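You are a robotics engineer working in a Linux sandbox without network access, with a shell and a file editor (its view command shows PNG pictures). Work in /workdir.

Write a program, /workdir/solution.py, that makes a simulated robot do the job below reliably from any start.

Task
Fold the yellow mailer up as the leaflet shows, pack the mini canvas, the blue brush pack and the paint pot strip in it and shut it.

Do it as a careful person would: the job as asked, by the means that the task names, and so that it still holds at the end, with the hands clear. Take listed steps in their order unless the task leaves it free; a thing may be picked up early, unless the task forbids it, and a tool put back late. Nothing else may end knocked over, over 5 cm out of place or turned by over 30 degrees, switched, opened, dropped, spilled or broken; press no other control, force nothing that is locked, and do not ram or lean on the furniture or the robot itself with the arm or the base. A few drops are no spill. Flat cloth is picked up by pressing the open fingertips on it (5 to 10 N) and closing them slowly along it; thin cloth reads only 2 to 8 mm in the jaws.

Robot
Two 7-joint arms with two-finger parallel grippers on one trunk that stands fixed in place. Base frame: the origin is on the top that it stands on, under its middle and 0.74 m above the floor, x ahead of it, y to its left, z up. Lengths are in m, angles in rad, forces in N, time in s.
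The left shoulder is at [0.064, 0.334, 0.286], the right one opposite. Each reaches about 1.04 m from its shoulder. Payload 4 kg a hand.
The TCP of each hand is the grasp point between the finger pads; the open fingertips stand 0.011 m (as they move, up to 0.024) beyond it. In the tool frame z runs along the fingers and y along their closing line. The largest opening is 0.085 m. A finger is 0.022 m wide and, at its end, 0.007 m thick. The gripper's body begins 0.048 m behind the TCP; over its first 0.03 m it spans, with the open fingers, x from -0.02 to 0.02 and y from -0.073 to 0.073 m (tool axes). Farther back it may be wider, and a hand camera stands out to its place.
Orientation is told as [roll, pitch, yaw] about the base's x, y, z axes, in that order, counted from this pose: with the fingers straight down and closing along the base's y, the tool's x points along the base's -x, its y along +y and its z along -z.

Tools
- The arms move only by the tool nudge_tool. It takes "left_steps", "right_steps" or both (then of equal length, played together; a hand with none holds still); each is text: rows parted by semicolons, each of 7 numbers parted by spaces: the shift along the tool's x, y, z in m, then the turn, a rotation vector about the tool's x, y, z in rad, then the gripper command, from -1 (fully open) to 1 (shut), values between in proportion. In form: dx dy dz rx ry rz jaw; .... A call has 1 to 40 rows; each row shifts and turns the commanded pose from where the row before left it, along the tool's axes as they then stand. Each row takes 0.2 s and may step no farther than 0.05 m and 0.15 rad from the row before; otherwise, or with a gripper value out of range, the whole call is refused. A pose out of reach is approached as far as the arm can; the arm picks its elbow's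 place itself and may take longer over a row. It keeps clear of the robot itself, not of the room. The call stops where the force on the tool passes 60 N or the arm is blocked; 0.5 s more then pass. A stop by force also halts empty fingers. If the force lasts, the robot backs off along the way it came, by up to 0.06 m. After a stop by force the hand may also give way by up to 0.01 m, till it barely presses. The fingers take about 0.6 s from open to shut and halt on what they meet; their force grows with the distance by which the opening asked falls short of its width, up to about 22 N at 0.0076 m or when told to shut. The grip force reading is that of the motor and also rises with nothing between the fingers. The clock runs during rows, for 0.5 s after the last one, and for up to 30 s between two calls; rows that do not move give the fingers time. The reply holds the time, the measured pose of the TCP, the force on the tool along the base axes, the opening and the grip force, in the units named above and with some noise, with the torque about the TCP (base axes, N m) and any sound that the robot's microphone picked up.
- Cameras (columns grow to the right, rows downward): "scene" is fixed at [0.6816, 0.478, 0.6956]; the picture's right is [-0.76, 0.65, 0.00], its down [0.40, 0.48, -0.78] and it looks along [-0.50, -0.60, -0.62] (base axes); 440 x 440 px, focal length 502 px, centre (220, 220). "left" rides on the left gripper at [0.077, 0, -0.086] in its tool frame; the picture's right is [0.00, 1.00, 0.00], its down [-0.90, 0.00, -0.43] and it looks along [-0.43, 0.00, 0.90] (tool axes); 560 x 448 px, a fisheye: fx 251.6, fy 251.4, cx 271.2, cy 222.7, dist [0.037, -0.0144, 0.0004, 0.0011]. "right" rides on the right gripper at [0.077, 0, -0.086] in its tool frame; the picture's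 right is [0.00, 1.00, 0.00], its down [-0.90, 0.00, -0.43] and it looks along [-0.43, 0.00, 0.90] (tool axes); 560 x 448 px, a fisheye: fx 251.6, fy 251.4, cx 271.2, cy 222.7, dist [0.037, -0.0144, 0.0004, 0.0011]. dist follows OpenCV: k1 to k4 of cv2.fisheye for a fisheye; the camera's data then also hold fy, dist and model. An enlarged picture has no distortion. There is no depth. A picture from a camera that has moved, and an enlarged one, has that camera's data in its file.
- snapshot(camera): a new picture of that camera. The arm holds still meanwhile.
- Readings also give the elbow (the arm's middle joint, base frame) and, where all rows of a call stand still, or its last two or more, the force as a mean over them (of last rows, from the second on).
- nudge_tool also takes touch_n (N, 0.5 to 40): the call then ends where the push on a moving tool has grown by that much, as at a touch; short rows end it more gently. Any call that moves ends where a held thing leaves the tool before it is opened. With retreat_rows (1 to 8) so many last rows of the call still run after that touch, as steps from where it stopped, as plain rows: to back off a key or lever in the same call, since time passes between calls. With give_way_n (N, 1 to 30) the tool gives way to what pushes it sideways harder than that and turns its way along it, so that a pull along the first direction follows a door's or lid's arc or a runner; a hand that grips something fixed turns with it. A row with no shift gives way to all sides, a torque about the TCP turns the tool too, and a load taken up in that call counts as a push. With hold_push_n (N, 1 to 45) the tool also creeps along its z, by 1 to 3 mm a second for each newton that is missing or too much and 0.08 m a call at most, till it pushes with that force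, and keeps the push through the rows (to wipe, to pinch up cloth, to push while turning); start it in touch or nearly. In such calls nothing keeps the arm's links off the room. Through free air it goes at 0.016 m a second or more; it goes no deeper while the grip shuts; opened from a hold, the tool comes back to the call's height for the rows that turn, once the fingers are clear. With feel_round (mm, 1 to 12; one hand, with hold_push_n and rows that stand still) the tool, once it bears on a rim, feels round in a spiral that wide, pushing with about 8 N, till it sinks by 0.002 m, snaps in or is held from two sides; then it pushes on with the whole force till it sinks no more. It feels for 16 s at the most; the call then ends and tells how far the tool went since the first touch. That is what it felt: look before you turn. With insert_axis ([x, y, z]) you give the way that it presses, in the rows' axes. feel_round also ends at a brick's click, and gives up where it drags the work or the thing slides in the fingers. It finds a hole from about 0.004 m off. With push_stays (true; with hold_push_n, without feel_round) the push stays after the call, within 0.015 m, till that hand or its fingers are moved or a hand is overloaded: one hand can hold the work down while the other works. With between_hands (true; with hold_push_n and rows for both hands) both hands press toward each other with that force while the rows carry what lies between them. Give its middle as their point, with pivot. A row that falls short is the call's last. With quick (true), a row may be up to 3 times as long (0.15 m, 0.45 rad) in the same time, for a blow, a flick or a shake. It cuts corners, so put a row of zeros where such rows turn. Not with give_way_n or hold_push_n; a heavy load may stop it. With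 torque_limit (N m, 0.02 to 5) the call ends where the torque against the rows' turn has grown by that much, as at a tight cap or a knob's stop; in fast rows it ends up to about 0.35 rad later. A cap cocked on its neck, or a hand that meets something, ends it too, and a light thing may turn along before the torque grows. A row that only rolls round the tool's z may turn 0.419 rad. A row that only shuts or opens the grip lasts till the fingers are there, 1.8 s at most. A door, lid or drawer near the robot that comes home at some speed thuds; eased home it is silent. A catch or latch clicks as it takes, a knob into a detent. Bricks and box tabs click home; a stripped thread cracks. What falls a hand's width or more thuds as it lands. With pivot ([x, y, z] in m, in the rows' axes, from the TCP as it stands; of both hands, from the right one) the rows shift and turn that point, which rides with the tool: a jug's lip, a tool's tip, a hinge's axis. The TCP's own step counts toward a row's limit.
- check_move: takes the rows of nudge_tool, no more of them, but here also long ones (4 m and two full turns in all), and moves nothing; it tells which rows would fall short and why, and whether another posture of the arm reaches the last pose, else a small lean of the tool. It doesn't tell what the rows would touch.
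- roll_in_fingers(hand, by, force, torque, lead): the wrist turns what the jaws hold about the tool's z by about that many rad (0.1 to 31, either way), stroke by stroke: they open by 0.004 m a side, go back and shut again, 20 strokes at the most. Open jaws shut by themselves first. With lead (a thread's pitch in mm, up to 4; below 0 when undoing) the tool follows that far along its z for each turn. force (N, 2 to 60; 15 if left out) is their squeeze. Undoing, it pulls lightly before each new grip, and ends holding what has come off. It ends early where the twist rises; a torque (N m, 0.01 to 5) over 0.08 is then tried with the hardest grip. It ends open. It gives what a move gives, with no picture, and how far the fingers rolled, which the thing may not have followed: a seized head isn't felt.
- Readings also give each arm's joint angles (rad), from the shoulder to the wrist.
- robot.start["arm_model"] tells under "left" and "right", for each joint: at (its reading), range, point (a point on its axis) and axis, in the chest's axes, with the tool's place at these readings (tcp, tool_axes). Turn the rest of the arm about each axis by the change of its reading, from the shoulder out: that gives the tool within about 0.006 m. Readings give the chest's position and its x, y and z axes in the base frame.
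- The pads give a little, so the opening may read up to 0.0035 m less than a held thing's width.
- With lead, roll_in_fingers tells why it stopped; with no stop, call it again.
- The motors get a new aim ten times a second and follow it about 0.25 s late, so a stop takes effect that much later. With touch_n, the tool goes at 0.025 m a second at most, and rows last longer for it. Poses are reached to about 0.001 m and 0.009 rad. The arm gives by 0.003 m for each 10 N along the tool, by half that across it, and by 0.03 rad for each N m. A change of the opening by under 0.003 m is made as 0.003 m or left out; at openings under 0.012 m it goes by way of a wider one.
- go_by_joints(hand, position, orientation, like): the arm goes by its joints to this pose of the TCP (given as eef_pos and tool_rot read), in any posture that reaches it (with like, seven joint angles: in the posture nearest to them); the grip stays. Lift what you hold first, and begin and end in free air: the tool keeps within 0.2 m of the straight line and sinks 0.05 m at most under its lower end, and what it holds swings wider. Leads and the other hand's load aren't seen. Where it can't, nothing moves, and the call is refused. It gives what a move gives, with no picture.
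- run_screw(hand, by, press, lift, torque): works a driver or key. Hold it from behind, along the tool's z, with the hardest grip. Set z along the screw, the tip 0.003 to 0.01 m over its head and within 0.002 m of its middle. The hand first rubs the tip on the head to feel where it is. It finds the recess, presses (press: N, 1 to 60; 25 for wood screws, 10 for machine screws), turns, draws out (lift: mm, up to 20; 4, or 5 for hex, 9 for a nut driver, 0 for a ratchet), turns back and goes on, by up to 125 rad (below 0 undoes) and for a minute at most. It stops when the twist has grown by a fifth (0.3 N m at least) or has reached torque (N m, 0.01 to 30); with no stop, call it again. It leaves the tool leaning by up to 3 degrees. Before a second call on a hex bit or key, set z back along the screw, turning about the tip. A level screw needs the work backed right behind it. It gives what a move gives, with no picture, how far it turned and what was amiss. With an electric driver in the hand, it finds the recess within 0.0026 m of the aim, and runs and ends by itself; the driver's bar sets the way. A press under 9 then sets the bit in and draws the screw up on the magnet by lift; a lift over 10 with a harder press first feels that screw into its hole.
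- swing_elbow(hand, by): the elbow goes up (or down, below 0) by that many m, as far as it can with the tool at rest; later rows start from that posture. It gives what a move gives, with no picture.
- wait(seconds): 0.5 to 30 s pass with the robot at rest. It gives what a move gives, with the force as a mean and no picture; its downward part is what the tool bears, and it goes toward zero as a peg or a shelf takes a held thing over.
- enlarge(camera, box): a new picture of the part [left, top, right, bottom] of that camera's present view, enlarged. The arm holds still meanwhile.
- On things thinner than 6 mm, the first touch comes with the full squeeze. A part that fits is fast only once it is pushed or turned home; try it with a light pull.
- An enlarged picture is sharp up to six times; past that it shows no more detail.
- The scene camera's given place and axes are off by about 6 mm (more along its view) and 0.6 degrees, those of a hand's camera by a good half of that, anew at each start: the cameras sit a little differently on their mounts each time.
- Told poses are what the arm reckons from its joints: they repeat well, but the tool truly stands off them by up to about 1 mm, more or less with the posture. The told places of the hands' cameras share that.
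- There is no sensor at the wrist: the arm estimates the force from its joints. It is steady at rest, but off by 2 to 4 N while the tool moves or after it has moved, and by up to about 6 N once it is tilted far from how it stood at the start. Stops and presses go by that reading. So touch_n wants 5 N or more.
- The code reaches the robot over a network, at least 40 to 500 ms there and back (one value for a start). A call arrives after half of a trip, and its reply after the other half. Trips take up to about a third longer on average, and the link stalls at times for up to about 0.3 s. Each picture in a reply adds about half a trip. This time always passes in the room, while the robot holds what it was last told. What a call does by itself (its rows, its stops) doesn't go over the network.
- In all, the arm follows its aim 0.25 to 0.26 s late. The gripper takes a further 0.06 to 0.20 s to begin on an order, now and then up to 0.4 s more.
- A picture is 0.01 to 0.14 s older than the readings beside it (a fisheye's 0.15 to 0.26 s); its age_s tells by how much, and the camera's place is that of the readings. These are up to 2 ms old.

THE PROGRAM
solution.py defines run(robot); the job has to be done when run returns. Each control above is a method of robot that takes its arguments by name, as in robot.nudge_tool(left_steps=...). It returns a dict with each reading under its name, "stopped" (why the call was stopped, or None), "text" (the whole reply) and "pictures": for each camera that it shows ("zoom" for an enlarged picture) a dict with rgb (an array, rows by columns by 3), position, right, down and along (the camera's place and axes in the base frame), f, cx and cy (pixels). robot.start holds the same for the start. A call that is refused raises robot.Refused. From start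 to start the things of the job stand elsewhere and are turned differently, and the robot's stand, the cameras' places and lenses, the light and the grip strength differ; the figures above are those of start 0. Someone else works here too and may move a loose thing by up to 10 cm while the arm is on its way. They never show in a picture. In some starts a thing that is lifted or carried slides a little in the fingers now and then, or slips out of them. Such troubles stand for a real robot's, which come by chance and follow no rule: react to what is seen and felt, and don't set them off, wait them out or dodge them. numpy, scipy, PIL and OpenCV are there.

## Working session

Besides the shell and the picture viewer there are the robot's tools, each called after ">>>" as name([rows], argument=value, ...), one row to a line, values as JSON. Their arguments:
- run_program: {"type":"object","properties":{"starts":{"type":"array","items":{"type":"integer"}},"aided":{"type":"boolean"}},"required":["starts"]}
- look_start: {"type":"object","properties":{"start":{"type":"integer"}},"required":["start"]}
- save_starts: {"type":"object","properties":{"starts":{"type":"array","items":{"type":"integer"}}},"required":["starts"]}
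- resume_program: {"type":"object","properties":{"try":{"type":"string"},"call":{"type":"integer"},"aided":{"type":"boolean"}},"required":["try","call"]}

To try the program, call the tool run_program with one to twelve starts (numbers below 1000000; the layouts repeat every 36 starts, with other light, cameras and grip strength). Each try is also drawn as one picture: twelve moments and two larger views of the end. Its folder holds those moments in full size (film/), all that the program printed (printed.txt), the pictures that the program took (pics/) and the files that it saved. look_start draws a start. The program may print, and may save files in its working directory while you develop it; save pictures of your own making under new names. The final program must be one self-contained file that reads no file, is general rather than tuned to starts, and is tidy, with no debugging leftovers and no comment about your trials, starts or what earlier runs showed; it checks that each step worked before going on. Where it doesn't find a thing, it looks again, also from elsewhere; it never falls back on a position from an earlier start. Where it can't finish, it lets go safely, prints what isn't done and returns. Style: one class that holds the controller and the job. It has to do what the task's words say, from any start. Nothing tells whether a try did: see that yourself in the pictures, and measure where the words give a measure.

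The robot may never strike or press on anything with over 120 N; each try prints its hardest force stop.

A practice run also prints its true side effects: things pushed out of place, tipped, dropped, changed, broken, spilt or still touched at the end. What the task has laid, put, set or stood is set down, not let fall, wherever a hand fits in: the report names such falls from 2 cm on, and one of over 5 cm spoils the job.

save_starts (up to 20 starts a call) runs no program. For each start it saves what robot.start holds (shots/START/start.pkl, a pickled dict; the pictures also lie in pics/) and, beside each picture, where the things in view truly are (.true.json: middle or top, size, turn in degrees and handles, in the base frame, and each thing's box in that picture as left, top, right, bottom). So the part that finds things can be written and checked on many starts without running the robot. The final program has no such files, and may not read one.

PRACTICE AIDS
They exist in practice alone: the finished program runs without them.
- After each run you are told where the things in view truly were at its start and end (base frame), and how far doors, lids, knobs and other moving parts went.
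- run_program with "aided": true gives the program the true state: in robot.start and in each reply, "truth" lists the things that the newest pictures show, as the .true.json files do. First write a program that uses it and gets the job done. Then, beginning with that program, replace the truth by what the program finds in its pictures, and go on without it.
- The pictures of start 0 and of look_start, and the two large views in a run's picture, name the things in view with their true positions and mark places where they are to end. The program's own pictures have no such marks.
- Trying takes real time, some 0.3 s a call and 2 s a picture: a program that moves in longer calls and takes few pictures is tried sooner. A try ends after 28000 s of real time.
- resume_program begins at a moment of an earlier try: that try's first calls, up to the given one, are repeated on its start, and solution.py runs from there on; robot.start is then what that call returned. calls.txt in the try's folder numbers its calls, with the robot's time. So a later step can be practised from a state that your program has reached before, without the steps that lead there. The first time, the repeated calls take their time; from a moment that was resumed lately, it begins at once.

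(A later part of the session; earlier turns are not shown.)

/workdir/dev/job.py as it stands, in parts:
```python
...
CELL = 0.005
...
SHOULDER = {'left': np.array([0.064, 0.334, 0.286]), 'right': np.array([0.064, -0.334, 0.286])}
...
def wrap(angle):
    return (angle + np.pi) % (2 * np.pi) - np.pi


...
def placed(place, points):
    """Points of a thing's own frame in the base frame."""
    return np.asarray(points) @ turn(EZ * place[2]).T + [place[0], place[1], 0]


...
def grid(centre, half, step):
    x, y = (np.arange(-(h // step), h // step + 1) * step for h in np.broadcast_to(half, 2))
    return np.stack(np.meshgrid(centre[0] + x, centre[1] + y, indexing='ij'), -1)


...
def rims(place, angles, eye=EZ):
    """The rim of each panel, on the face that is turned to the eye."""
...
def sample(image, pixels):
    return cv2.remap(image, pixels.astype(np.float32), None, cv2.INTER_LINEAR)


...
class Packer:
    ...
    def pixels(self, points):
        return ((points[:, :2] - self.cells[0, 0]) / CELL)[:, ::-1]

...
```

```bash
cd /workdir; sed -n 850,1270p dev/job.py
```

```text
        self.approach(hand, jaws(0.135, 0.022, 0.02), 0.215)
        angles = np.arange(0, 136, 15)
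        behind = np.interp(angles, [0, 90, 135], [0.008, 0.003, -0.008]) - 0.043 * np.sin(angles * DEG)
        widths = np.interp(angles, [0, 60], [0.02, 0.07])
        self.move(hand, [jaws(*values) for values in zip(0.094 + 0.043 * np.cos(angles * DEG), behind, widths)], step=0.012)
        self.move(hand, [jaws(0.055, 0.0015 - w + gap, w)
                         for w, gap in ((0.06, 0.023), (0.045, 0.014), (0.028, 0.005), (0.018, 0), (0.011, 0))])
        self.call('wait', seconds=3)
        self.move(hand, [jaws(0.055, -0.025, 0.04), jaws(0.055, -0.05, 0.07), jaws(0.055, -0.074, OPEN), jaws(0.135, -0.074, OPEN)],
                  step=0.02)

    def hold_rim(self):
        """Sets both fingertips on the outer edge of a side wall, clear of the lid's way."""
        self.approach('left', self.at([0.1085, -0.01, 0.083], tilted(-EZ, -EX, 30), EX, 0.06))
        self.press('left', 16)

    def crease_tuck(self):
        path = [self.tuck_pinch(-1, *angles) for angles in np.linspace((-1, 0), (-58, 112), 11)]
        self.move('right', path[1:])
        self.call('wait', seconds=2)
        self.move('right', path[9:4:-1])
        self.grip('right', 0.04)
        self.shift('right', -0.06 * self.aim['right'][1][:, 2])
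        self.expect({'lid': -29, 'tuck': 57}, 8)

    def on_corner(self, lid, tuck, gap=0.0):
        """The jaws astride the lid's front edge: one fingertip on the tuck flap, the other on the lid."""
        width, lean = 0.055, 15
        depth = min(0.045, (width * np.cos((lid - lean) * DEG) - 0.002) / np.sin(tuck * DEG))
        point, flap = self.on_tuck(lid, tuck, -0.01, depth)
        tips = point + (HALF + gap) * np.cross(flap, EX) + width / 2 * tilted(EY, EZ, lean)
        return self.at(tips, tilted(-EZ, EY, lean), -EX, width)

    def on_lid(self, lid, reach, lean):
        """The open jaws with the rear fingertip on the lid, this far from its crease."""
        point = LID_CREASE - 0.01 * EX + reach * tilted(EZ, -EY, lid) + HALF * tilted(EY, EZ, lid)
        return self.at(point - OPEN / 2 * tilted(EY, EZ, lean), tilted(-EZ, EY, lean), -EX, OPEN)

    def tuck_in(self):
        self.approach('right', self.on_corner(-29, 57, gap=0.02), 0.30)
        knots = np.array([(-29, 57), (0, 65), (28, 78), (38, 95), (44, 109), (54, 112), (64, 111), (72, 108)])
        self.move('right', [self.on_corner(*angles) for a, b in zip(knots, knots[1:])
                            for angles in np.linspace(a, b, 6)[1:]], step=0.008)
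        self.move('right', [self.on_lid(*values) for values in np.linspace((73, 0.07, 10), (76, 0.08, 0), 5)])
        self.move('right', [self.on_lid(lid, 0.09, 0) for lid in range(77, 90, 4)], step=0.008)
        self.press('right', 6)
        self.call('wait', seconds=10)
        self.expect({'tuck': 90}, 2)

    def shut(self):
        for side in (-1, 1):
            self.withdraw(HAND[side])
            self.hold_tuck(-side)
            self.crease(HAND[side], ('wing', side), lambda: self.fold_wing(side), 85, 97)
            if side < 0:
                self.grip('left', 0.06)
        self.hold_rim()
        self.crease_tuck()
        self.crease('right', 'lid', self.tuck_in, 86)
        self.both(self.withdraw)
        self.call('wait', seconds=3)
        if self.measure('lid', 90) < 86:
            raise RuntimeError('the lid has come open again')

    # ---- handling the items ----

    def obstacles(self, name):
        """Points of all that a hand must keep off, but for this item."""
        columns = np.vstack([self.cells[::2, ::2][self.tall[::2, ::2]], grid((min(self.wall, 0.66) - 0.02, 0), (0, 0.9), 0.02)[0],
                             *(pillar + 0.046 * tilted(EX, EY, a)[:2] for pillar in PILLARS for a in range(0, 360, 20))])
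        card = spots(self.place, self.angles, [0.3, 0.65, 1])
        others = [placed(place, lifted(grid((0, 0), np.array(ITEMS[other][:2]) / 2, 0.0065), 0.01).reshape(-1, 3))
                  for other, place in self.items.items() if other != name]
        return cKDTree(np.vstack([*(lifted(columns, z) for z in np.arange(0, 0.28, 0.03)), card[card[:, 2] > 0.01], *others]))

    @staticmethod
    def intrusion(pose, obstacles, load=0.0):
        """How far the hand, and a load of this length, would reach into the obstacles."""
        p, axes, width = pose
        tips = [(x, y * (width / 2 + 0.004), 0.008, 0.008) for x in (-0.006, 0.006) for y in (-1, 1)]
        balls = np.vstack([HULL, *tips, *[(x * load / 2, 0, 0.008, 0.02) for x in (-1, 1) if load]])
        gaps, _ = obstacles.query(p + (balls[:, :3] * [1, 1, -1] + EZ * tip_reach(width)) @ axes.T)
        return np.maximum(0, balls[:, 3] + 0.008 - gaps).sum()

    def awkwardness(self, hand, pose, obstacles):
        """Grows as the pose comes near the arm's limits or near other things."""
        stretch = np.linalg.norm(pose[0] - WRIST * pose[1][:, 2] - SHOULDER[hand])
        other = HAND[-SIDE[hand]]
        crowding = 0.2 - min(np.linalg.norm((pose[0] - point)[:2]) for point in (SHOULDER[other], self.aim[other][0]))
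        _, bearing, _, yaw, *_ = self.polar(hand, pose)
        return (100 * max(0, 0.275 - stretch, stretch - 0.63, crowding) + 200 * self.intrusion(pose, obstacles)
                + 0.1 * abs(yaw) + 5 * max(0, abs(yaw) - 2.4) + max(0, abs(bearing) - 1.4))

    def carry_way(self, name, hand, pose, obstacles):
        """A low way round the obstacles to above the pose, over the table if it can; else a way over them."""
        ends = raised(self.aim[hand], LOW), raised(pose, LOW)
        allowed = max(self.intrusion(end, obstacles, ITEMS[name][0]) for end in ends) + 0.001
        ways = [[ends[0]] + self.swing(hand, *ends, bulge) for bulge in (0, -0.06, 0.06, -0.12, 0.12, 0.2)]
        for way in sorted(ways, key=lambda way: max(self.edge - 0.04, *(step[0][0] for step in way))):
            if all(self.intrusion(step, obstacles, ITEMS[name][0]) < allowed for step in way):
                return way
        top = [raised(end, HIGH + 0.03) for end in ends]
        return [top[0], *self.swing(hand, *top), ends[1]]

    def choose(self, plans):
        """The first of these (hand, way, ...) that its arm can follow."""
        for hand, way, *rest in itertools.islice(plans, 30):
            if self.reaches(hand, way):
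                return (hand, way, *rest)
        raise RuntimeError('no hand reaches there')

    def level(self, place):
        """The height at which an item lies there: in the box on those packed before it, else on the table."""
        x, y, _ = np.r_[place[:2] - self.place[:2], 0] @ turn(EZ * self.place[2])
        return self.stack if abs(x) < 0.1 and abs(y) < 0.065 else 0.0

    @staticmethod
    def grasp(name, place, way, lean, skew, base=0.0):
        """A grip across the item, the camera toward one of its ends; on the strip it takes two pots."""
        width = ITEMS[name][1]
        axes = turn(EZ * (place[2] + way + skew * DEG)) @ tool_axes(tilted(-EZ, EX, lean), EX)
        tips = placed(place, [0.0145 * (name == 'paint pot strip'), 0, base + 0.003 + FINGER * abs(np.sin(lean * DEG))])
        return tips - tip_reach(width) * axes[:, 2], axes, min(width + (0.016 if base else 0.03) + abs(skew) * 0.0005, OPEN)

    def plan_grasp(self, name):
        obstacles, candidates, base = self.obstacles(name), [], self.level(self.items[name])
        leans, skews = ((0,), (0,)) if base else ((0, -15, 15, 25, 35, 45), (0, -20, 20))
        for hand, way, lean, skew in itertools.product(SIDE, (0, np.pi), leans, skews):
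            pose = self.grasp(name, self.items[name], way, lean, skew, base)
            cost = self.awkwardness(hand, pose, obstacles) + (lean != 0) + abs(lean) / 30 + abs(skew) / 15
            candidates.append((cost, hand, pose, (way, lean, skew)))
        return self.choose((hand, self.descent(hand, pose, HIGH), style)
                           for _, hand, pose, style in sorted(candidates, key=first))

    def look_in_box(self, name, hand):
        sure, place = self.find(name, self.snapshot(hand), self.place, 0.05, self.stack)
        if sure > 0.97 and self.level(place):
            self.items[name] = place

    def search_item(self, name):
        """Looks for an item that is not where it was: in the box, then over the table from several places."""
        self.items.pop(name, None)
        if self.stack:
            self.both(self.park)
            self.hover('right', *placed(self.place, [0, -0.04, 0])[:2])
            self.locate()
            self.look_in_box(name, 'right')
        for stations in ([(0.2, 0.62, 0), (0.36, 0.17, 0)], [(0.35, 0.68, 60), (0.45, 0.35, -40), (0.25, 0.1, -60)]):
            if name not in self.items:
                self.both(self.park)
                self.find_item(name, self.views(stations))
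        if name not in self.items:
            raise RuntimeError('the %s was not found' % name)

    def account(self, pictures):
        """Notes where the items are seen and looks for those whose place is not known."""
        for name in ITEMS:
            self.find_item(name, pictures)
            if name not in self.items:
                self.search_item(name)

    def pick(self, name):
        """Takes an item up; returns the hand, its hold on the item at the origin, and whether it leans."""
        for _ in range(6):
            if name not in self.items:
                self.search_item(name)
            self.both(self.park)
            hand, way, style = self.plan_grasp(name)
            before = self.items.pop(name)
            base = self.level(before)
            self.travel(hand, raised(way[-1], 0.15 if base else 0.12), HIGH)
            picture = self.snapshot(hand)
            sure, place, base = max(((*self.find(name, picture, before, 0.12, height), height)
                                     for height in ([base] if base else [0, 2 * HALF])), key=first)
            if sure < 0.93:
                continue
            self.items[name] = place
            if np.linalg.norm([*(place - before)[:2], 0.1 * wrap(place[2] - before[2])]) > 0.025:
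                continue
            pose = self.grasp(name, place, *style, base)
            self.move(hand, [raised(pose, 0.12), raised(pose, pose[0][2] + 0.022)])
            if not self.move(hand, [pose], step=0.005, touch_n=10):
                self.grip(hand, 0)
                self.shift(hand, EZ * 0.02, step=0.01)
                if self.holds(hand, name):
                    del self.items[name]
                    hold = moved((pose[0] - EZ * base, pose[1], 0), place + [0, 0, style[2] * DEG], np.zeros(3))
                    return hand, hold, style[1] != 0
                self.grip(hand, pose[2])
        raise RuntimeError('the %s could not be picked up' % name)

    def holds(self, hand, name):
        return abs(self.pose(hand)[2] - ITEMS[name][1]) < 0.006

    def set_down(self, hand, name, pose, gap):
        self.move(hand, [raised(pose, pose[0][2] + 0.03), raised(pose, pose[0][2] + 0.012)], step=0.03)
        self.shift(hand, -EZ * 0.018, step=0.004, touch_n=6)
        held = self.holds(hand, name)
        self.grip(hand, ITEMS[name][1] + gap)
        self.rise(hand, 0.15)
        return held

    def plan_spot(self, name, hand, hold):
        """A bare spot outside the working zone from which the item can be taken by an upright hand."""
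        obstacles, candidates = self.obstacles(name), []
        others = self.footprint([self.corners(*item) for item in self.items.items()], 0.03)
        room = cv2.distanceTransform(np.uint8(self.free & ~self.zone & ~others), cv2.DIST_L2, 5) * CELL
        spine = [[x * (ITEMS[name][0] - ITEMS[name][1]) / 2, 0, 0] for x in (-1, 0, 1)]
        for centre in self.cells[::4, ::4][room[::4, ::4] > ITEMS[name][1] / 2 + 0.015]:
            for yaw in np.arange(0, 360, 45) * DEG:
                place = np.r_[centre, yaw]
                spare = sample(room, self.pixels(placed(place, spine))[None]).min() - ITEMS[name][1] / 2
                if spare > 0.015 and centre[0] > 0.12:
                    distance = np.linalg.norm(centre - self.aim[hand][0][:2])
                    candidates.append((2 * distance + 3 * (distance < 0.06) + 30 * max(0, 0.04 - spare), place))
        rated, plans = [], []
        for cost, place in sorted(candidates, key=first)[:1500]:
            later = min(self.awkwardness(taker, self.grasp(name, place, way, 0, 0), obstacles)
                        for taker in SIDE for way in (0, np.pi))
            rated.append((cost + later + self.awkwardness(hand, moved(hold, np.zeros(3), place), obstacles), place))
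        for cost, place in sorted(rated, key=first)[:60]:
            pose = moved(hold, np.zeros(3), place)
            way = self.carry_way(name, hand, pose, obstacles)
            plans.append((cost + 6 * way[0][0][2], hand, way + [pose, raised(pose, HIGH)], place))
        return self.choose(plan[1:] for plan in sorted(plans, key=first))

    def put_aside(self, name, hand, hold):
        _, way, place = self.plan_spot(name, hand, hold)
        self.move(hand, way[:-2])
        if self.holds(hand, name) and self.set_down(hand, name, way[-2], 0.025):
            self.items[name] = place

    def put_in(self, name, hand, hold):
        """Carries the item round the lid to the middle of the box; tells whether it was set down there and lies well."""
        def in_box():
            yaw = self.place[2] + np.arctan2(camera[1], camera[0]) - np.arctan2(hold[1][1, 0], hold[1][0, 0])
            return moved((hold[0] + EZ * self.stack, *hold[1:]), np.zeros(3), np.r_[placed(self.place, [0, -0.002, 0])[:2], yaw])

        self.locate()
        frame, inside = turn(EZ * self.place[2]), self.level(self.aim[hand][0])
        end = np.sign(self.aim[hand][1][:, 0] @ frame[:, 0]) if inside else -SIDE[hand]
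        camera = -EY if name == 'mini canvas' else end * EX
        if not inside:
            x, y, _ = (self.aim[hand][0] - in_box()[0]) @ frame
            via = [np.copysign(0.27, x), -0.01, 0] if y > -0.1 else [np.clip(x, -0.2, 0.2), -0.17, 0]
            via = (np.r_[placed(self.place, via)[:2], LOW], *in_box()[1:])
            self.move(hand, self.carry_way(name, hand, via, self.obstacles(name)))
            self.locate()
            if not self.holds(hand, name):
                return False
            self.move(hand, [raised(via, 0.115), raised(in_box(), 0.115)])
        gentle = self.holds(hand, name) and self.set_down(hand, name, in_box(), 0.008)
        self.rise(hand, 0.15)
        self.look_in_box(name, hand)
        if name not in self.items:
            self.retrieve()
        return gentle and self.packed(name)

    def retrieve(self):
        """Feels over each side wall for an item that has come to lean on it, and lays that on the table."""
        for side, hand in HAND.items():
            self.both(self.withdraw)
            self.approach(hand, (*self.at([side * 0.1, -0.008, 0.081], -EZ, -side * EX)[:2], 0.07), 0.22)
            self.grip(hand, 0)
            if self.pose(hand)[2] > 0.01:
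                self.move(hand, [self.at([side * x, -0.008, 0.17], -EZ, -side * EX) for x in (0.1, 0.25)], step=0.03)
                self.shift(hand, -EZ * 0.165, step=0.005, touch_n=8)
            self.grip(hand, 0.07)

    def packed(self, name):
        """Whether the item was seen to lie square in the middle of the box, where the lid's flaps pass it."""
        if name not in self.items:
            return False
        x, y, yaw = (self.items[name] - self.place) @ turn(EZ * self.place[2])
        skew = wrap(2 * yaw + np.pi * (name == 'mini canvas')) / 2
        return abs(x) < 0.007 and abs(y + 0.002) < 0.008 and abs(skew) < 10 * DEG

    def pack(self):
        self.bring(self.dock)
        self.zone = self.footprint(rims(self.place, self.angles), 0.12)
        self.stack = 2 * HALF
        for name, size in ITEMS.items():
            for _ in range(8):
                hand, hold, leaning = self.pick(name)
                if leaning:
                    self.put_aside(name, hand, hold)
                elif self.put_in(name, hand, hold):
                    break
            else:
                raise RuntimeError('the %s could not be packed' % name)
            del self.items[name]
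            self.stack += size[2]

    # ---- bringing the flat mailer to the working place ----

    def drag(self, goal):
        """Presses on the flat card and drags it, stroke by stroke; it follows by a good half of each."""
        for _ in range(10):
            way = goal[:2] - self.place[:2]
            if np.linalg.norm(way) < 0.012:
                return
            stroke = np.r_[way * min(1.7, 0.12 / np.linalg.norm(way)), 0]
            points = placed(self.place, [[0, y, 0.008] for y in np.arange(-0.08, 0.2, 0.02)]) - 0.2 * stroke
            tips = points[np.argmin(abs(points[:, 0] + stroke[0] / 2 - 0.25))]
            hand = 'left' if tips[1] + stroke[1] / 2 < 0 else 'right'
            self.park(HAND[-SIDE[hand]])
            self.approach(hand, (tips + EZ * tip_reach(0), tool_axes(-EZ, EX), 0.0))
            self.press(hand, 10)
            self.shift(hand, stroke, step=0.015, hold_push_n=10)
            self.place = self.place + 0.55 * stroke
            self.rise(hand, 0.20)
            self.locate()
        raise RuntimeError('the flat mailer could not be dragged to its place')

    def plan_sites(self):
        """Where the walls and ears are folded, the back wall is raised, the last side is rolled and the box is packed.

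        The first three are one place unless a tall thing on the left leaves the leaning hand too little room. Then the
        first stays in that arm's reach and the second keeps the rising lid off the right shoulder.
        """
        x, y = self.cells[self.tall].T
        aside = min(-0.14, y[(abs(x - 0.4) < 0.1) & (x < self.edge - 0.03) & (y > 0)].min(initial=1) - 0.435)
        ahead = min(0.38, self.edge - 0.02, self.wall - 0.27)
        self.sites = np.array([[ahead, max(aside, -0.275), np.pi / 2], [ahead, max(aside, -0.195), np.pi / 2],
                               [ahead - 0.03, max(aside, -0.36), np.pi / 2]])
        self.dock = np.array([min(0.30, self.edge - 0.07), -0.24, np.pi / 2])

    def handle(self):
        """Whether the lid points away (1) or not (-1), the side of the back ear to turn the mailer by, and the hand."""
        lid = 1 if np.sin(self.place[2]) < 0 else -1
        side = 1 if lid > 0 or np.cos(self.place[2]) > 0 else -1
        return lid, side, HAND[-lid * side]

    def plan_route(self):
        """The places that the flat mailer goes through, the last being where it is folded, its lid toward the robot.

        If it has to turn far, it turns about its middle, giving way to what stands round it and to the arm's limits.
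        """
        site = self.sites[0]
        if abs(wrap(self.place[2] - site[2])) < 40 * DEG:
            return [self.place, np.r_[site[:2], self.place[2]], site]
        lid, side, hand = self.handle()
        pillars = np.linalg.norm(self.cells[:, :, None] - PILLARS, axis=-1).min(-1) < 0.046
        room = cv2.distanceTransform(np.uint8(~self.tall & ~pillars), cv2.DIST_L2, 5) * CELL
        route, wrist = [self.place], [side * 0.24, 0.095 + 0.1 * lid, 0]
        for yaw in np.linspace(wrap(self.place[2]), site[2], 13):
            aim = placed([min(0.33, self.edge - 0.09), site[1] + 0.08, yaw], [0, -0.097, 0])[:2]
            places = grid(aim, 0.101, 0.005).reshape(-1, 2)
            rim = np.vstack(rims([0, 0, yaw], self.angles))[::3, :2]
            gap = sample(room, self.pixels((places[:, None] + rim).reshape(-1, 2)).reshape(len(places), -1, 2)).min(1)
            stretch = np.linalg.norm(places + (placed([0, 0, yaw], wrist) - SHOULDER[hand])[:2], axis=1)
            cost = np.linalg.norm(places - aim, axis=1) + 10 * np.maximum(0, 0.02 - gap) + 5 * np.maximum(0, 0.275 - stretch)
            route.append(np.r_[places[cost.argmin()], yaw])
            wrist = [side * 0.1, 0.1, 0]
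        return route + [site]

    def clear(self, whole):
        """Moves the items off the flat mailer's route, or off its first leg; returns the route."""
        def swept(route):
            return [rim for a, b in zip(route, route[1:]) for place in np.linspace(a, b, 8) for rim in rims(place, self.angles)]

        for _ in range(10):
            self.both(self.withdraw)
            self.account(self.locate()[:2])
            route = self.plan_route()
            hands = [placed(site, lifted(RECTANGLE * [0.31, 0.04], 0)) for site in self.sites[:2]]
            self.zone = self.footprint(swept(route + list(self.sites)) + hands, 0.02)
            needed = self.zone if whole else self.footprint(swept(route[:2]), 0.02)
            names = [name for name in ITEMS if (self.footprint([self.corners(name, self.items[name])]) & needed).any()]
            if not names:
                return route
            self.put_aside(names[0], *self.pick(names[0])[:2])
        raise RuntimeError('the working place could not be cleared')

    def turn_round(self, route):
        """Folds a back ear up and turns the flat mailer by it."""
        lid, side, hand = self.handle()
        other = HAND[-SIDE[hand]]
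        self.withdraw(hand)
        self.hold_floor(other, -side * 0.035, 0.038, lid * EY)
        self.crease(hand, ('back ear', side), lambda: self.fold_back_ear(side, hand, -18 * lid), 75)
        self.park(other)
        self.slide(hand, [side * 0.0998, 0.10, 0.03], lid * EY, route[-1], route[2:-1])

    # ---- the job ----

    def fold(self):
        self.survey()
        self.plan_sites()
        for whole in (False, True):
            route = self.clear(whole)
            self.drag(route[1])
        if len(route) > 3:
            self.turn_round(route)
        self.fold_tray()

    def let_go(self):
        """Sets down what a hand still carries, opens both hands and takes them up."""
        for hand in SIDE:
            with contextlib.suppress(RuntimeError, self.robot.Refused):
                self.resync(hand)
                if self.aim[hand][2] == 0 and self.pose(hand)[2] > 0.02:
                    self.shift(hand, -EZ * self.aim[hand][0][2], step=0.01, touch_n=6)
                self.grip(hand, min(self.pose(hand)[2] + 0.02, OPEN))
                self.rise(hand, HIGH)

    def work(self):
        steps = {'folding the mailer': self.fold, 'packing the three things': self.pack, 'shutting it': self.shut}
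        for k, step in enumerate(steps.values()):
            try:
                step()
            except (RuntimeError, self.robot.Refused) as trouble:
                self.let_go()
                print('Not done: %s (%s).' % (', '.join(list(steps)[k:]), trouble))
                return


def run(robot):
    Packer(robot).work()
```

```bash
cd /workdir; cat dev/t11.py dev/maps.py dev/harness.py dev/wrapper.py dev/s.sh dev/f.sh; ls dev dev/states; ls; ls runs 2>/dev/null | tail
```

```text
from maps import *
for f in sorted(glob.glob('/workdir/dev/states/survey_0*.pkl')):
    s=packer(f); middle=abs(s.cells[0,:,1])<0.4
    behind = abs(s.cells[:, 0, 0] - s.edge - 0.015) < 0.01
    m=s.tall[behind][:, middle].mean(); s.wall=s.edge+0.007 if m>0.4 else np.inf
    s.plan_sites(); t=time.time(); r=s.plan_route(); t=time.time()-t
    print(f[-15:-4],'%.2f'%m,s.wall,s.sites[:,:2].round(3).tolist(),'%.1fs'%t)
    if len(r)>3:
        pil = np.linalg.norm(s.cells[:, :, None] - PILLARS, axis=-1).min(-1) < 0.046
        room = cv2.distanceTransform(np.uint8(~s.tall & ~pil), cv2.DIST_L2, 5) * CELL
        gap=lambda p: sample(room,s.pixels(np.vstack(rims(p,s.angles)))[None]).min()
        print('   ',' '.join('%d:(%d,%d)'%(p[2]/DEG,*placed(p,[0,0.097,0])[:2]*1000) for p in r))
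        print('    gaps',[int(1000*min(gap(p) for p in np.linspace(a,b,6))) for a,b in zip(r,r[1:])])
import sys,glob; sys.path.insert(0,'/workdir/dev')
from harness import *
from PIL import Image
class R: 
    start=unpack_reply(stream('063_start78')[0][1]); Refused=KeyError
def packer(f):
    s=Packer(R); d=pickle.load(open(f,'rb'))
    for a in KEEP:
        if d.get(a) is not None: setattr(s,a,d[a])
    return s
if __name__=='__main__':
  tiles=[]
  for f in sorted(glob.glob('/workdir/dev/states/survey_0*.pkl')):
    s=packer(f)
    im=np.zeros((*s.free.shape,3),np.uint8); im[s.free]=(60,80,160); im[s.tall]=(255,255,255); im[s.footprint(rims(s.place,s.angles))]=(200,170,0)
    x,y=s.cells[s.tall].T
    print(f[-15:-4],'edge %.3f'%s.edge,[round(x[abs(y-c)<0.05].min(initial=1),3) for c in (0.1,0,-0.1,-0.2,-0.3,-0.4)])
    im=np.ascontiguousarray(im[::-1,::-1]); cv2.putText(im,f[-6:-4],(5,20),0,0.7,(255,0,0),2); tiles.append(im)
  tiles+=[tiles[0]*0]*(-len(tiles)%4)
  Image.fromarray(np.vstack([np.hstack(tiles[i:i+4]) for i in range(0,len(tiles),4)])).save('/tmp/m.png')
import sys, pickle, os, re, time, traceback
sys.path.insert(0,'/workdir/dev')
if os.environ.get('JOB'): sys.path.insert(0,'/workdir/dev/'+os.environ['JOB'])
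import numpy as np
from job import *
import job
np.set_printoptions(precision=4,suppress=True,linewidth=200)
NAME={'front':'front wall','back':'back wall','lid':'lid','tuck':'tuck flap'}
for sd,w in ((1,'right'),(-1,'left')):
    NAME.update({('front ear',sd):w+' front ear',('back ear',sd):w+' back ear',('outer',sd):w+' outer wall',('top',sd):w+' wall top',('inner',sd):w+' inner wall',('wing',sd):w+' lid wing'})
KEEP=('aim','clicks','mounts','place','angles','slack','items','free','tall','zone','edge','stack','sites','dock','wall')
def short(n): return ''.join(w[0] for w in NAME[n].split())
import cv2, glob
def pack_reply(r):
    r=dict(r)
    if 'pictures' in r: r['pictures']={k:dict(p,rgb=cv2.imencode('.png',np.asarray(p['rgb'],np.uint8))[1]) for k,p in r['pictures'].items()}
    return r
def unpack_reply(r):
    r=dict(r)
    if 'pictures' in r: r['pictures']={k:dict(p,rgb=cv2.imdecode(p['rgb'],1)) for k,p in r['pictures'].items()}
    return r
def stream(run):
    f=open(sorted(glob.glob('/workdir/runs/%s*'%run))[0]+'/replies.pkl','rb'); out=[]
    while True:
        try: out.append(pickle.load(f))
        except EOFError: return out
class Ended(BaseException): pass
class Tape:
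    """Records replies; replays the first n of an earlier run."""
    def __init__(s,robot,run=None,n=0):
        s.robot=robot; s.rec=stream(run) if run else None; s.n=n; s.i=0
        s.Refused=robot.Refused if robot else KeyError
        s.start=unpack_reply(s.rec[0][1]) if run else robot.start
        s.f=open('replies.pkl','wb') if robot else None
        s.put('start',pack_reply(s.start))
    def put(s,*x):
        if s.f: pickle.dump(x,s.f); s.f.flush()
    def __getattr__(s,name):
        def f(**k):
            if s.i<s.n:
                if s.i+1>=len(s.rec): raise Ended()
                s.i+=1; nm,r=s.rec[s.i][:2]
                if nm!=name: raise Ended('replay differs at %d: %s, was %s'%(s.i,name,nm))
                s.put(*s.rec[s.i]); return unpack_reply(r)
            if not s.robot: raise Ended()
            r=getattr(s.robot,name)(**k); s.i+=1; s.put(name,pack_reply(r),k); return r
        return f
class Dev(Packer):
    cheat=False
    def __init__(s,robot,run=None,n=0):
        robot=Tape(robot,run,n)
        s.T={}; s.seen={}; s.f=open('log.txt','w'); s.n=0; s.t0=time.time(); s.rec=[]; s.states={}
        job.print=lambda *a: s.log('PRINT',*a)
        super().__init__(robot); s.take(robot.start)
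    def log(s,*a): print(*a,file=s.f,flush=True)
    def take(s,r):
        if 'truth' in r:
            s.seen={t['name'].replace('yellow mailer ',''):t for t in r['truth']}; s.T.update(s.seen)
    def where(s,k=2):
        fr=sys._getframe(2); names=[]
        while fr and fr.f_code.co_name!='run':
            if fr.f_code.co_name not in ('move','shift','call','<lambda>','<listcomp>','<genexpr>','locate','snapshot','travel','work','go','crease'): names.append(fr.f_code.co_name)
            fr=fr.f_back
        return '<'.join(names[:k])
    def call(s,name,**k):
        q0={h:s.state[h+'_joint angles'] for h in SIDE}
        r=super().call(name,**k); s.take(r); s.n+=1
        o='%d %.0f %s'%(s.n,s.state['t'],s.where()); A=turn(EZ*s.place[2])
        for h in ('left','right'):
            if h+'_steps' in k and name=='nudge_tool':
                p,R,w=s.pose(h); a=sys._getframe(1).f_locals.get('part',[s.aim[h]])[-1]
                tip=A.T@(p+R[:,2]*tip_reach(w)-[*s.place[:2],0])
                o+=' %s tip%s e%s F%s w%.1f'%(h[0].upper(),np.round(tip*1000).astype(int),np.round(A.T@(p-a[0])*1000).astype(int),np.round(A.T@r[h+'_contact_force']).astype(int),w*1000)
        if name!='nudge_tool': o+=' '+name
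        if name in ('swing_elbow','go_by_joints'): o+=' %s %s -> %s'%(k['hand'],np.round(q0[k['hand']],1),np.round(r[k['hand']+'_joint angles'],1))
        if r.get('stopped'): o+=' STOP '+r['stopped'][:110]
        ex=[l[:200] for l in r['text'].split('\n') if not l.startswith(('t:','left_','right_','left joints','right joints','chest','stop')) and l.strip()]
        if ex and name not in('snapshot','enlarge'): o+=' '+str(ex)
        An={''.join(w[0] for w in n.split()):round(t['now']) for n,t in s.seen.items() if 'now' in t}
        old=getattr(s,'A',{}); ch={n:v for n,v in An.items() if abs(v-old.get(n,0))>=2}; s.A={**old,**ch}
        if ch: o+=' '+' '.join('%s=%d'%kv for kv in ch.items())
        m=s.seen.get('yellow mailer'); mm=m and (round(m['centre'][0]*1000),round(m['centre'][1]*1000),round(m['yaw']),m['tilt'])
        if mm and mm!=getattr(s,'mm',None): o+=' box%s'%(mm,); s.mm=mm
        for n in ITEMS:
            t=s.seen.get(n); v=t and np.array([*(np.array(t['centre'])*1000),t['yaw'],t['tilt']]).round().astype(int)
            if t and (not hasattr(s,n) or abs(v-getattr(s,n)).max()>2): o+=' %s%s'%(n.split()[1],v); setattr(s,n,v)
        s.log(re.sub(' +',' ',o).replace('[ ','['))
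        return r
    def truth(s):
        m=s.T.get('yellow mailer')
        if not m: return None,{}
        pl=np.r_[m['centre'][:2],m['yaw']*DEG]
        f=s.seen.get('front wall') or s.seen.get('back wall')
        return pl,{n:s.T[t]['now'] for n,t in NAME.items() if t in s.T}
    def fit(s,pictures,cameras=()):
        before=dict(place=s.place,angles=dict(s.angles),slack=dict(s.slack),mounts=dict(s.mounts))
        k=super().fit(pictures,cameras); pl,an=s.truth()
        if pl is not None:
            e=(s.place-pl); e=np.r_[e[:2]@turn(EZ*pl[2])[:2,:2]*1000,wrap(e[2])/DEG]
            s.log('FIT',s.where(3),k,np.round(e,1),' '.join('%s %d/%d'%(short(n),round(s.angles[n]),round(an[n])) for n in an if abs(an[n]-s.angles[n])>3))
            if s.cheat: s.place=pl; s.angles={**s.angles,**{n:v for n,v in an.items() if n in s.slack}}
        else: s.log('FIT',s.where(3),k,np.round(s.place*[1000,1000,1/DEG],1),' '.join('%s %d'%(short(n),round(s.angles[n])) for n in s.slack if s.slack[n]>1))
        return k
    def measure(s,name,expected):
        s.costs=[]; a=super().measure(name,expected); s.log('MEASURE',name,round(a),'true',s.T.get(NAME[name],{}).get('now'),[int(c-min(s.costs)) for c in s.costs]); return a
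    def mismatch(s,*a):
        c=super().mismatch(*a); s.costs.append(c); return c
    def find(s,name,picture,centre,half,base=0.0):
        l,p=super().find(name,picture,centre,half,base); t=s.T.get(name)
        if l>0.8: s.log('FIND',name,'%.2f'%l,np.round(p*[1000,1000,1/DEG]),t and np.round(np.r_[(p[:2]-t['centre'][:2])*1000,(p[2]/DEG-t['yaw']+90)%180-90]))
        return l,p
    def choose(s,c):
        r=super().choose(c); s.log('CHOSE',r[0],np.round(r[1][-1][0],3),r[2:],'n',len(r[1]),'top %.2f'%max(p[0][2] for p in r[1])); return r
    def let_go(s):
        s.log('FAILED',traceback.format_exc()[-700:]); super().let_go()
    def go(s,f=None):
        try: (f or s.work)(); s.log('DONE')
        except (Exception,Ended) as e: s.log('FAILED',traceback.format_exc()[-900:])
        s.log('real',round(time.time()-s.t0))
    def load(s,run,n):
        d=pickle.load(open('/workdir/dev/states/%s_%d.pkl'%(run,n),'rb'))
        for a in KEEP: setattr(s,a,d.get(a,getattr(s,a)))
        s.robot.start=dict(s.robot.start,pictures=d['pictures']); s.n=n; s.T=d['T']
        s.take(s.state)
        if s.dock is None and s.edge: s.plan_sites()
    def angs(s,*names):
        s.log('   ANG',' '.join('%s=%.1f'%(short(n),s.T[NAME[n]]['now']) for n in names if NAME[n] in s.T))
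import sys; sys.path.insert(0,'/workdir/dev')
from harness import *
def run(robot):
    Dev(robot).go()
#!/bin/bash
# s.sh run-prefix : summary (only notable lines)
for d in /workdir/runs/$1*; do echo "== $d"; python3 - $d/log.txt ${2:-40} <<'P'
import sys,re
out=[];last=''
for l in open(sys.argv[1]):
    l=l.rstrip()
    m=re.match(r'(\d+) (\d+) ',l)
    if m: last=m.group(1)
    if l.startswith('FIT'):
        v=re.search(r'\[(.*?)\]',l); e=[abs(float(x)) for x in v.group(1).split()]
        big=[x for x in re.findall(r'(\w+) (-?\d+)/(-?\d+)',l) if abs(int(x[1])-int(x[2]))>9]
        if (max(e[:2])>2.8 or e[2]>1.2 or big) and max(e)<80: out.append(last+' '+l)
    elif l.startswith('MEAS'):
        m=re.search(r' (-?\d+) true (\S+)',l)
        if m.group(2)!='None' and (abs(float(m.group(1))-float(m.group(2)))>6 or float(m.group(1))<25): out.append(last+' '+l)
    elif l.startswith('FIND'):
        m=re.search(r'(\d\.\d\d) \[.*?\] \[(.*?)\]',l)
        if m and float(m.group(1))>0.97 and max(abs(float(x)) for x in m.group(2).split())>9: out.append(last+' '+l)
    elif re.match(r'CHOSE|PRINT|DONE|real|\w*Error|harness\.|robot\.|\w*Refused',l): out.append(last+' '+re.sub(r'3\.14\d+|array|np.float64','',l))
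    elif 'STOP' in l and 'set_down' not in l and not ('rise' in l and 'left the tool' in l) or 'out of reach' in l or 'thud' in l: out.append(l)
print('\n'.join(x[:170] for x in out[-int(sys.argv[2]):]))
P
done
f(){ grep -v -e "snapshot$" -e "enlarge$" /workdir/runs/$1/log.txt | awk -v a=$2 -v b=$3 '/^[0-9]/{n=$1} n>=a && n<=b' | cut -c1-${4:-170}; }
dev:
__pycache__
brush.py
brush2.py
brush3.py
cls.py
f.sh
harness.py
job.py
job_044.py
job_045.py
job_047.py
job_057.py
job_v1.py
job_v2.py
kin.py
l.sh
layouts.py
lib0.py
lib1.py
log.sh
map.py
maps.py
mon.sh
mont.py
post.py
pre.py
s.sh
see.py
state.py
state_s.py
states
surv.py
t1.py
t10.py
t11.py
t2.py
t3.py
t4.py
t5.py
t6.py
t7.py
t8.py
t9.py
tr.py
v47
v57
vb
vis.py
wrapper.py
z.sh

dev/states:
037_start14_47.pkl
037_start7_233.pkl
037_start7_266.pkl
037_start7_274.pkl
041_start12_206.pkl
041_start12_228.pkl
041_start12_230.pkl
041_start12_357.pkl
041_start14_446.pkl
041_start14_467.pkl
041_start7_218.pkl
041_start7_239.pkl
041_start7_241.pkl
044_start37_s.pkl
044_start40_s.pkl
044_start43_s.pkl
044_start44_s.pkl
044_start49_s.pkl
044_start60_s.pkl
044_start66_s.pkl
044_start69_s.pkl
045_start37_141.pkl
047_start37_217.pkl
047_start37_224.pkl
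047_start40_315.pkl
047_start40_322.pkl
047_start43_238.pkl
047_start43_245.pkl
047_start44_215.pkl
047_start44_222.pkl
047_start44_325.pkl
047_start44_332.pkl
047_start48_240.pkl
047_start48_247.pkl
047_start53_309.pkl
047_start53_316.pkl
047_start60_281.pkl
047_start60_288.pkl
047_start69_258.pkl
047_start69_265.pkl
057_start75_80.pkl
057_start75_86.pkl
057_start83_428.pkl
057_start83_442.pkl
brushset.pkl
survey_047_start37.pkl
survey_047_start40.pkl
survey_047_start43.pkl
survey_047_start44.pkl
survey_047_start48.pkl
survey_047_start53.pkl
survey_047_start60.pkl
survey_047_start69.pkl
survey_057_start72.pkl
survey_057_start74.pkl
survey_057_start75.pkl
survey_057_start77.pkl
survey_057_start81.pkl
survey_057_start82.pkl
survey_057_start83.pkl
survey_057_start86.pkl
survey_057_start87.pkl
survey_057_start88.pkl
survey_057_start90.pkl
survey_063_start78.pkl
survey_063_start93.pkl
surveys.pkl
dev
pics
runs
shots
solution.py
start0
057_start88
057_start90
058_start77
058_start78
059_start75
060_start75
061_start75
062_start83
063_start78
063_start93
```

```bash
cd /workdir/dev; python t11.py 2>&1 | cut -c1-400; grep -n "def plan_route" -A22 v57/job.py
```

```text
047_start37 0.00 inf [[0.342, -0.14], [0.342, -0.14], [0.312, -0.14]] 0.0s
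047_start40 0.70 0.6495000000000001 [[0.38, -0.14], [0.38, -0.14], [0.35, -0.14]] 0.3s
    -94:(253,101) -94:(330,-60) -79:(330,-60) -64:(330,-60) -48:(340,-55) -33:(345,-65) -17:(330,-60) -2:(330,-60) 12:(330,-60) 28:(330,-60) 43:(330,-60) 59:(330,-60) 74:(330,-60) 90:(330,-60) 90:(282,-139)
    gaps [0, 35, 21, 20, 2, 19, 29, 37, 19, 19, 31, 46, 49, 31]
047_start43 0.00 inf [[0.38, -0.14], [0.38, -0.14], [0.35, -0.14]] 0.0s
047_start44 0.08 inf [[0.38, -0.14], [0.38, -0.14], [0.35, -0.14]] 0.0s
047_start48 0.00 inf [[0.342, -0.14], [0.342, -0.14], [0.312, -0.14]] 0.0s
047_start53 0.67 0.6495000000000001 [[0.38, -0.19], [0.38, -0.19], [0.35, -0.19]] 0.2s
    -101:(327,56) -101:(330,-109) -85:(330,-110) -69:(330,-109) -53:(340,-99) -37:(330,-110) -21:(330,-109) -5:(330,-110) 10:(345,-105) 26:(330,-109) 42:(330,-110) 58:(330,-110) 74:(330,-110) 90:(330,-110) 90:(282,-189)
    gaps [20, 20, 34, 20, 7, 26, 35, 17, 19, 19, 24, 51, 58, 12]
047_start60 0.00 inf [[0.38, -0.14], [0.38, -0.14], [0.35, -0.14]] 0.0s
047_start69 0.91 0.6495000000000001 [[0.38, -0.275], [0.38, -0.195], [0.35, -0.35]] 0.3s
    -88:(261,-166) -88:(355,-195) -73:(335,-195) -58:(330,-195) -43:(340,-185) -28:(360,-185) -13:(345,-175) 0:(375,-165) 15:(330,-285) 30:(330,-195) 45:(330,-195) 60:(329,-195) 75:(330,-195) 90:(330,-195) 90:(282,-275)
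    gaps [0, 20, 20, 20, 15, 17, 2, 0, 17, 24, 33, 40, 20, 0]
057_start72 0.00 inf [[0.38, -0.14], [0.38, -0.14], [0.35, -0.14]] 0.0s
057_start74 0.00 inf [[0.38, -0.14], [0.38, -0.14], [0.35, -0.14]] 0.0s
057_start75 0.00 inf [[0.38, -0.14], [0.38, -0.14], [0.35, -0.14]] 0.0s
057_start77 0.75 0.6495000000000001 [[0.38, -0.14], [0.38, -0.14], [0.35, -0.14]] 0.2s
    -92:(288,163) -92:(330,-60) -77:(330,-60) -61:(330,-60) -46:(350,-60) -31:(340,-65) -16:(330,-60) -1:(330,-60) 14:(330,-60) 29:(330,-60) 44:(330,-60) 59:(330,-60) 74:(330,-60) 90:(330,-60) 90:(282,-139)
    gaps [0, 31, 21, 20, 7, 20, 31, 32, 19, 19, 32, 46, 49, 31]
057_start81 0.06 inf [[0.38, -0.14], [0.38, -0.14], [0.35, -0.14]] 0.0s
057_start82 0.00 inf [[0.38, -0.14], [0.38, -0.14], [0.35, -0.14]] 0.0s
057_start83 0.00 inf [[0.342, -0.14], [0.342, -0.14], [0.312, -0.14]] 0.0s
057_start86 0.68 0.6495000000000001 [[0.38, -0.14], [0.38, -0.14], [0.35, -0.14]] 0.2s
    -64:(328,7) -64:(330,-60) -51:(330,-60) -39:(350,-80) -26:(330,-60) -13:(329,-60) 0:(330,-60) 12:(330,-60) 25:(330,-60) 38:(330,-60) 51:(330,-60) 64:(330,-60) 77:(330,-60) 90:(330,-60) 90:(282,-139)
    gaps [17, 20, 4, 19, 20, 35, 34, 20, 19, 21, 42, 46, 49, 31]
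057_start87 0.74 0.6495000000000001 [[0.38, -0.14], [0.38, -0.14], [0.35, -0.14]] 0.3s
    -82:(297,155) -82:(330,-60) -68:(330,-60) -53:(330,-60) -39:(355,-75) -25:(330,-60) -10:(330,-60) 3:(330,-60) 18:(330,-60) 32:(330,-60) 46:(330,-60) 61:(330,-60) 75:(330,-60) 90:(330,-60) 90:(282,-139)
    gaps [2, 22, 21, 9, 20, 21, 41, 26, 19, 19, 35, 46, 49, 31]
057_start88 0.00 inf [[0.38, -0.14], [0.38, -0.14], [0.35, -0.14]] 0.0s
057_start90 0.00 inf [[0.38, -0.14], [0.38, -0.14], [0.35, -0.14]] 0.0s
063_start78 0.98 0.5995 [[0.33, -0.14], [0.33, -0.14], [0.3, -0.14]] 0.3s
    -114:(266,107) -114:(335,14) -97:(330,-60) -80:(330,-60) -63:(330,-60) -46:(350,-60) -29:(325,-80) -12:(300,-65) 4:(310,-45) 21:(285,-45) 38:(285,-60) 55:(309,-60) 72:(320,-60) 90:(315,-50) 90:(232,-139)
    gaps [0, 21, 27, 21, 20, 3, 13, 0, 16, 14, 14, 16, 19, 0]
063_start93 0.98 0.5995 [[0.33, -0.14], [0.33, -0.14], [0.3, -0.14]] 0.2s
    -83:(239,156) -83:(330,-60) -68:(330,-60) -54:(330,-60) -39:(360,-65) -25:(325,-60) -11:(295,-65) 3:(315,-40) 17:(285,-45) 32:(280,-60) 46:(290,-60) 61:(310,-60) 75:(320,-60) 90:(320,-50) 90:(232,-139)
    gaps [0, 22, 21, 14, 10, 10, 3, 19, 16, 17, 20, 21, 19, 0]
1168:    def plan_route(self):
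1169-        """The places that the flat mailer goes through, the last being where it is folded, its lid toward the robot."""
1170-        site = self.sites[0]
1171-        if abs(wrap(self.place[2] - site[2])) < 40 * DEG:
1172-            return [self.place, np.r_[site[:2], self.place[2]], site]
1173-        route = [self.place]
1174-        for yaw in np.linspace(wrap(self.place[2]), site[2], 13):
1175-            ahead = min(0.33 + 0.17 * max(0, -np.cos(yaw)) * (yaw < 0), self.edge - 0.09)
1176-            route.append(np.r_[placed([ahead, site[1] + 0.08, yaw], [0, -0.097, 0])[:2], yaw])
1177-        return route + [site]
1178-
1179-    def clear(self, whole):
1180-        """Moves the items off the flat mailer's route, or off its first leg; returns the route."""
1181-        def swept(route):
1182-            return [rim for a, b in zip(route, route[1:]) for place in np.linspace(a, b, 8) for rim in rims(place, self.angles)]
1183-
1184-        for _ in range(10):
1185-            self.both(self.withdraw)
1186-            self.account(self.locate()[:2])
1187-            route = self.plan_route()
1188-            hands = [placed(site, lifted(RECTANGLE * [0.31, 0.04], 0)) for site in self.sites[:2]]
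1189-            self.zone = self.footprint(swept(route + list(self.sites)) + hands, 0.02)
1190-            needed = self.zone if whole else self.footprint(swept(route[:2]), 0.02)
```

```bash
cd /workdir/dev; python - <<'E'
s=open('job.py').read()
old=s[s.index("        route, wrist = [self.place], [side * 0.24"):s.index("        return route + [site]")]
new='''        route, wrist = [self.place], [side * 0.24, 0.095 + 0.1 * lid, 0]
        aim = last = np.array([min(0.33, self.edge - 0.09), site[1] + 0.08])
        middles = grid(aim, 0.101, CELL).reshape(-1, 2)
        for yaw in np.linspace(wrap(self.place[2]), site[2], 31):
            places = middles + placed([0, 0, yaw], [0, -0.097, 0])[:2]
            rim = np.vstack(rims([0, 0, yaw], self.angles))[::3, :2]
            gap = sample(room, self.pixels((places[:, None] + rim).reshape(-1, 2)).reshape(len(places), -1, 2)).min(1)
            stretch = np.linalg.norm(places + (placed([0, 0, yaw], wrist) - SHOULDER[hand])[:2], axis=1)
            best = np.argmin(np.linalg.norm(middles - aim, axis=1) + 40 * np.sum((middles - last) ** 2, 1)
                             + 6 * np.maximum(0, 0.02 - gap) + 5 * np.maximum(0, 0.275 - stretch))
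            route.append(np.r_[places[best], yaw])
            last, wrist = middles[best], [side * 0.1, 0.1, 0]
'''
s=s.replace(old,new)
open('job.py','w').write(s)
E
python t11.py 2>&1 | grep -A2 -v inf | grep -v inf| cut -c1-600
```

```text
047_start40 0.70 0.6495000000000001 [[0.38, -0.14], [0.38, -0.14], [0.35, -0.14]] 0.6s
    -94:(253,101) -94:(330,-60) -88:(330,-60) -82:(330,-60) -76:(330,-60) -70:(330,-60) -64:(330,-60) -57:(330,-60) -51:(330,-60) -45:(350,-50) -39:(360,-60) -33:(350,-60) -27:(340,-60) -20:(330,-60) -14:(330,-60) -8:(330,-60) -2:(330,-60) 3:(330,-60) 9:(330,-60) 16:(330,-60) 22:(330,-60) 28:(330,-60) 34:(330,-60) 40:(330,-60) 46:(330,-60) 53:(330,-60) 59:(330,-60) 65:(330,-60) 71:(330,-60) 77:(330,-60) 83:(329,-60) 90:(330,-60) 90:(282,-139)
    gaps [0, 48, 39, 30, 23, 21, 21, 22, 19, 15, 18, 21, 25, 25, 32, 48, 52, 41, 30, 22, 19, 19, 20, 28, 35, 45, 46, 46, 52, 54, 49, 31]
--
047_start53 0.67 0.6495000000000001 [[0.38, -0.19], [0.38, -0.19], [0.35, -0.19]] 0.6s
    -101:(327,56) -101:(330,-109) -95:(330,-110) -88:(330,-110) -82:(330,-110) -76:(330,-109) -69:(330,-109) -63:(330,-109) -56:(330,-110) -50:(345,-120) -44:(340,-115) -37:(330,-110) -31:(330,-109) -25:(330,-110) -18:(330,-110) -12:(330,-109) -5:(330,-110) 0:(330,-110) 6:(340,-100) 13:(340,-105) 19:(330,-109) 26:(330,-109) 32:(330,-110) 38:(330,-110) 45:(330,-109) 51:(330,-110) 58:(330,-109) 64:(330,-109) 70:(330,-109) 77:(330,-110) 83:(330,-110) 90:(330,-110) 90:(282,-189)
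    gaps [20, 20, 36, 35, 35, 34, 34, 19, 14, 18, 22, 26, 35, 37, 35, 35, 22, 17, 16, 20, 20, 19, 19, 21, 28, 38, 51, 53, 57, 61, 59, 12]
047_start69 0.91 0.6495000000000001 [[0.38, -0.275], [0.38, -0.195], [0.35, -0.35]] 0.6s
    -88:(261,-166) -88:(355,-195) -82:(345,-190) -76:(340,-195) -70:(330,-195) -64:(330,-195) -58:(330,-195) -52:(330,-190) -46:(335,-185) -40:(340,-180) -34:(350,-175) -28:(355,-175) -22:(355,-180) -16:(345,-185) -10:(355,-170) -5:(375,-164) 0:(375,-165) 6:(360,-170) 12:(350,-175) 18:(345,-179) 24:(340,-185) 30:(330,-195) 36:(330,-195) 42:(330,-195) 48:(329,-195) 54:(330,-195) 60:(329,-195) 66:(330,-195) 72:(330,-195) 78:(330,-195) 84:(330,-195) 90:(330,-195) 90:(282,-275)
    gaps [0, 20, 20, 18, 18, 20, 20, 20, 19, 19, 19, 17, 18, 16, 9, 9, 9, 12, 10, 10, 12, 24, 25, 30, 37, 44, 48, 46, 35, 27, 20, 0]
--
057_start77 0.75 0.6495000000000001 [[0.38, -0.14], [0.38, -0.14], [0.35, -0.14]] 0.6s
    -92:(288,163) -92:(330,-60) -86:(330,-60) -80:(330,-60) -74:(330,-60) -68:(330,-60) -61:(330,-60) -55:(330,-60) -49:(335,-55) -43:(355,-50) -37:(360,-55) -31:(350,-55) -25:(340,-60) -19:(330,-60) -13:(330,-60) -7:(330,-60) -1:(330,-60) 4:(330,-60) 10:(330,-60) 17:(330,-60) 23:(330,-60) 29:(330,-60) 35:(330,-60) 41:(330,-60) 47:(330,-60) 53:(330,-60) 59:(330,-60) 65:(330,-60) 71:(330,-60) 77:(330,-60) 83:(330,-60) 90:(330,-60) 90:(282,-139)
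    gaps [0, 44, 35, 25, 22, 21, 23, 21, 18, 15, 19, 22, 27, 27, 35, 41, 51, 37, 27, 21, 19, 19, 23, 28, 36, 47, 46, 47, 52, 54, 49, 31]
--
057_start86 0.68 0.6495000000000001 [[0.38, -0.14], [0.38, -0.14], [0.35, -0.14]] 0.7s
    -64:(328,7) -64:(330,-60) -59:(330,-60) -54:(330,-60) -49:(335,-55) -44:(355,-50) -39:(360,-60) -33:(350,-60) -28:(340,-60) -23:(330,-60) -18:(330,-60) -13:(329,-60) -8:(330,-60) -2:(330,-60) 2:(330,-60) 7:(330,-60) 12:(330,-60) 17:(330,-60) 22:(330,-60) 28:(330,-60) 33:(330,-60) 38:(330,-60) 43:(330,-60) 48:(329,-60) 53:(330,-60) 59:(330,-60) 64:(330,-60) 69:(330,-60) 74:(330,-60) 79:(330,-60) 84:(330,-60) 90:(330,-60) 90:(282,-139)
    gaps [17, 20, 24, 19, 18, 16, 18, 20, 23, 23, 28, 35, 50, 55, 44, 34, 27, 22, 19, 19, 19, 21, 26, 36, 47, 46, 46, 50, 54, 53, 49, 31]
057_start87 0.74 0.6495000000000001 [[0.38, -0.14], [0.38, -0.14], [0.35, -0.14]] 0.5s
    -82:(297,155) -82:(330,-60) -76:(330,-60) -71:(330,-60) -65:(330,-60) -59:(330,-60) -53:(330,-60) -48:(340,-50) -42:(355,-40) -36:(360,-50) -30:(350,-55) -25:(340,-60) -19:(330,-60) -13:(330,-60) -7:(330,-60) -2:(330,-60) 3:(330,-60) 9:(330,-60) 15:(330,-60) 20:(330,-60) 26:(330,-60) 32:(330,-60) 38:(329,-60) 43:(330,-60) 49:(330,-60) 55:(330,-60) 61:(330,-60) 66:(330,-60) 72:(330,-60) 78:(330,-60) 84:(330,-60) 90:(330,-60) 90:(282,-139)
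    gaps [2, 31, 23, 21, 21, 24, 21, 18, 14, 19, 24, 27, 27, 34, 48, 53, 42, 30, 23, 19, 19, 19, 21, 31, 40, 46, 46, 48, 53, 54, 49, 31]
063_start78 0.98 0.5995 [[0.33, -0.14], [0.33, -0.14], [0.3, -0.14]] 0.6s
    -114:(266,107) -114:(339,-60) -108:(330,-60) -101:(330,-60) -94:(330,-60) -87:(330,-60) -80:(330,-60) -73:(330,-60) -67:(330,-60) -60:(330,-60) -53:(330,-60) -46:(350,-60) -39:(355,-65) -32:(340,-65) -26:(325,-60) -19:(320,-55) -12:(300,-65) -5:(285,-60) 1:(280,-50) 8:(290,-50) 14:(290,-50) 21:(285,-45) 28:(280,-50) 35:(280,-50) 42:(285,-50) 49:(295,-55) 55:(305,-55) 62:(310,-55) 69:(315,-55) 76:(320,-60) 83:(314,-60) 90:(310,-60) 90:(232,-139)
    gaps [0, 17, 25, 26, 30, 27, 25, 22, 21, 23, 19, 13, 14, 11, 12, 13, 19, 15, 17, 20, 17, 17, 19, 19, 18, 18, 21, 21, 21, 21, 19, 1]
063_start93 0.98 0.5995 [[0.33, -0.14], [0.33, -0.14], [0.3, -0.14]] 0.6s
    -83:(239,156) -83:(330,-60) -77:(330,-60) -71:(330,-60) -65:(330,-60) -60:(330,-60) -54:(330,-60) -48:(340,-55) -42:(360,-55) -36:(350,-69) -31:(330,-75) -25:(325,-60) -19:(320,-55) -13:(305,-65) -8:(290,-65) -2:(285,-50) 3:(295,-50) 9:(305,-55) 14:(295,-55) 20:(285,-45) 26:(280,-45) 32:(280,-50) 38:(285,-50) 43:(290,-50) 49:(295,-55) 55:(305,-55) 61:(310,-55) 66:(315,-55) 72:(320,-60) 78:(325,-60) 84:(315,-60) 90:(315,-55) 90:(232,-139)
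    gaps [0, 26, 23, 21, 21, 24, 20, 18, 15, 17, 13, 14, 14, 18, 16, 16, 17, 19, 17, 18, 19, 16, 16, 16, 19, 20, 19, 19, 19, 20, 20, 0]
```

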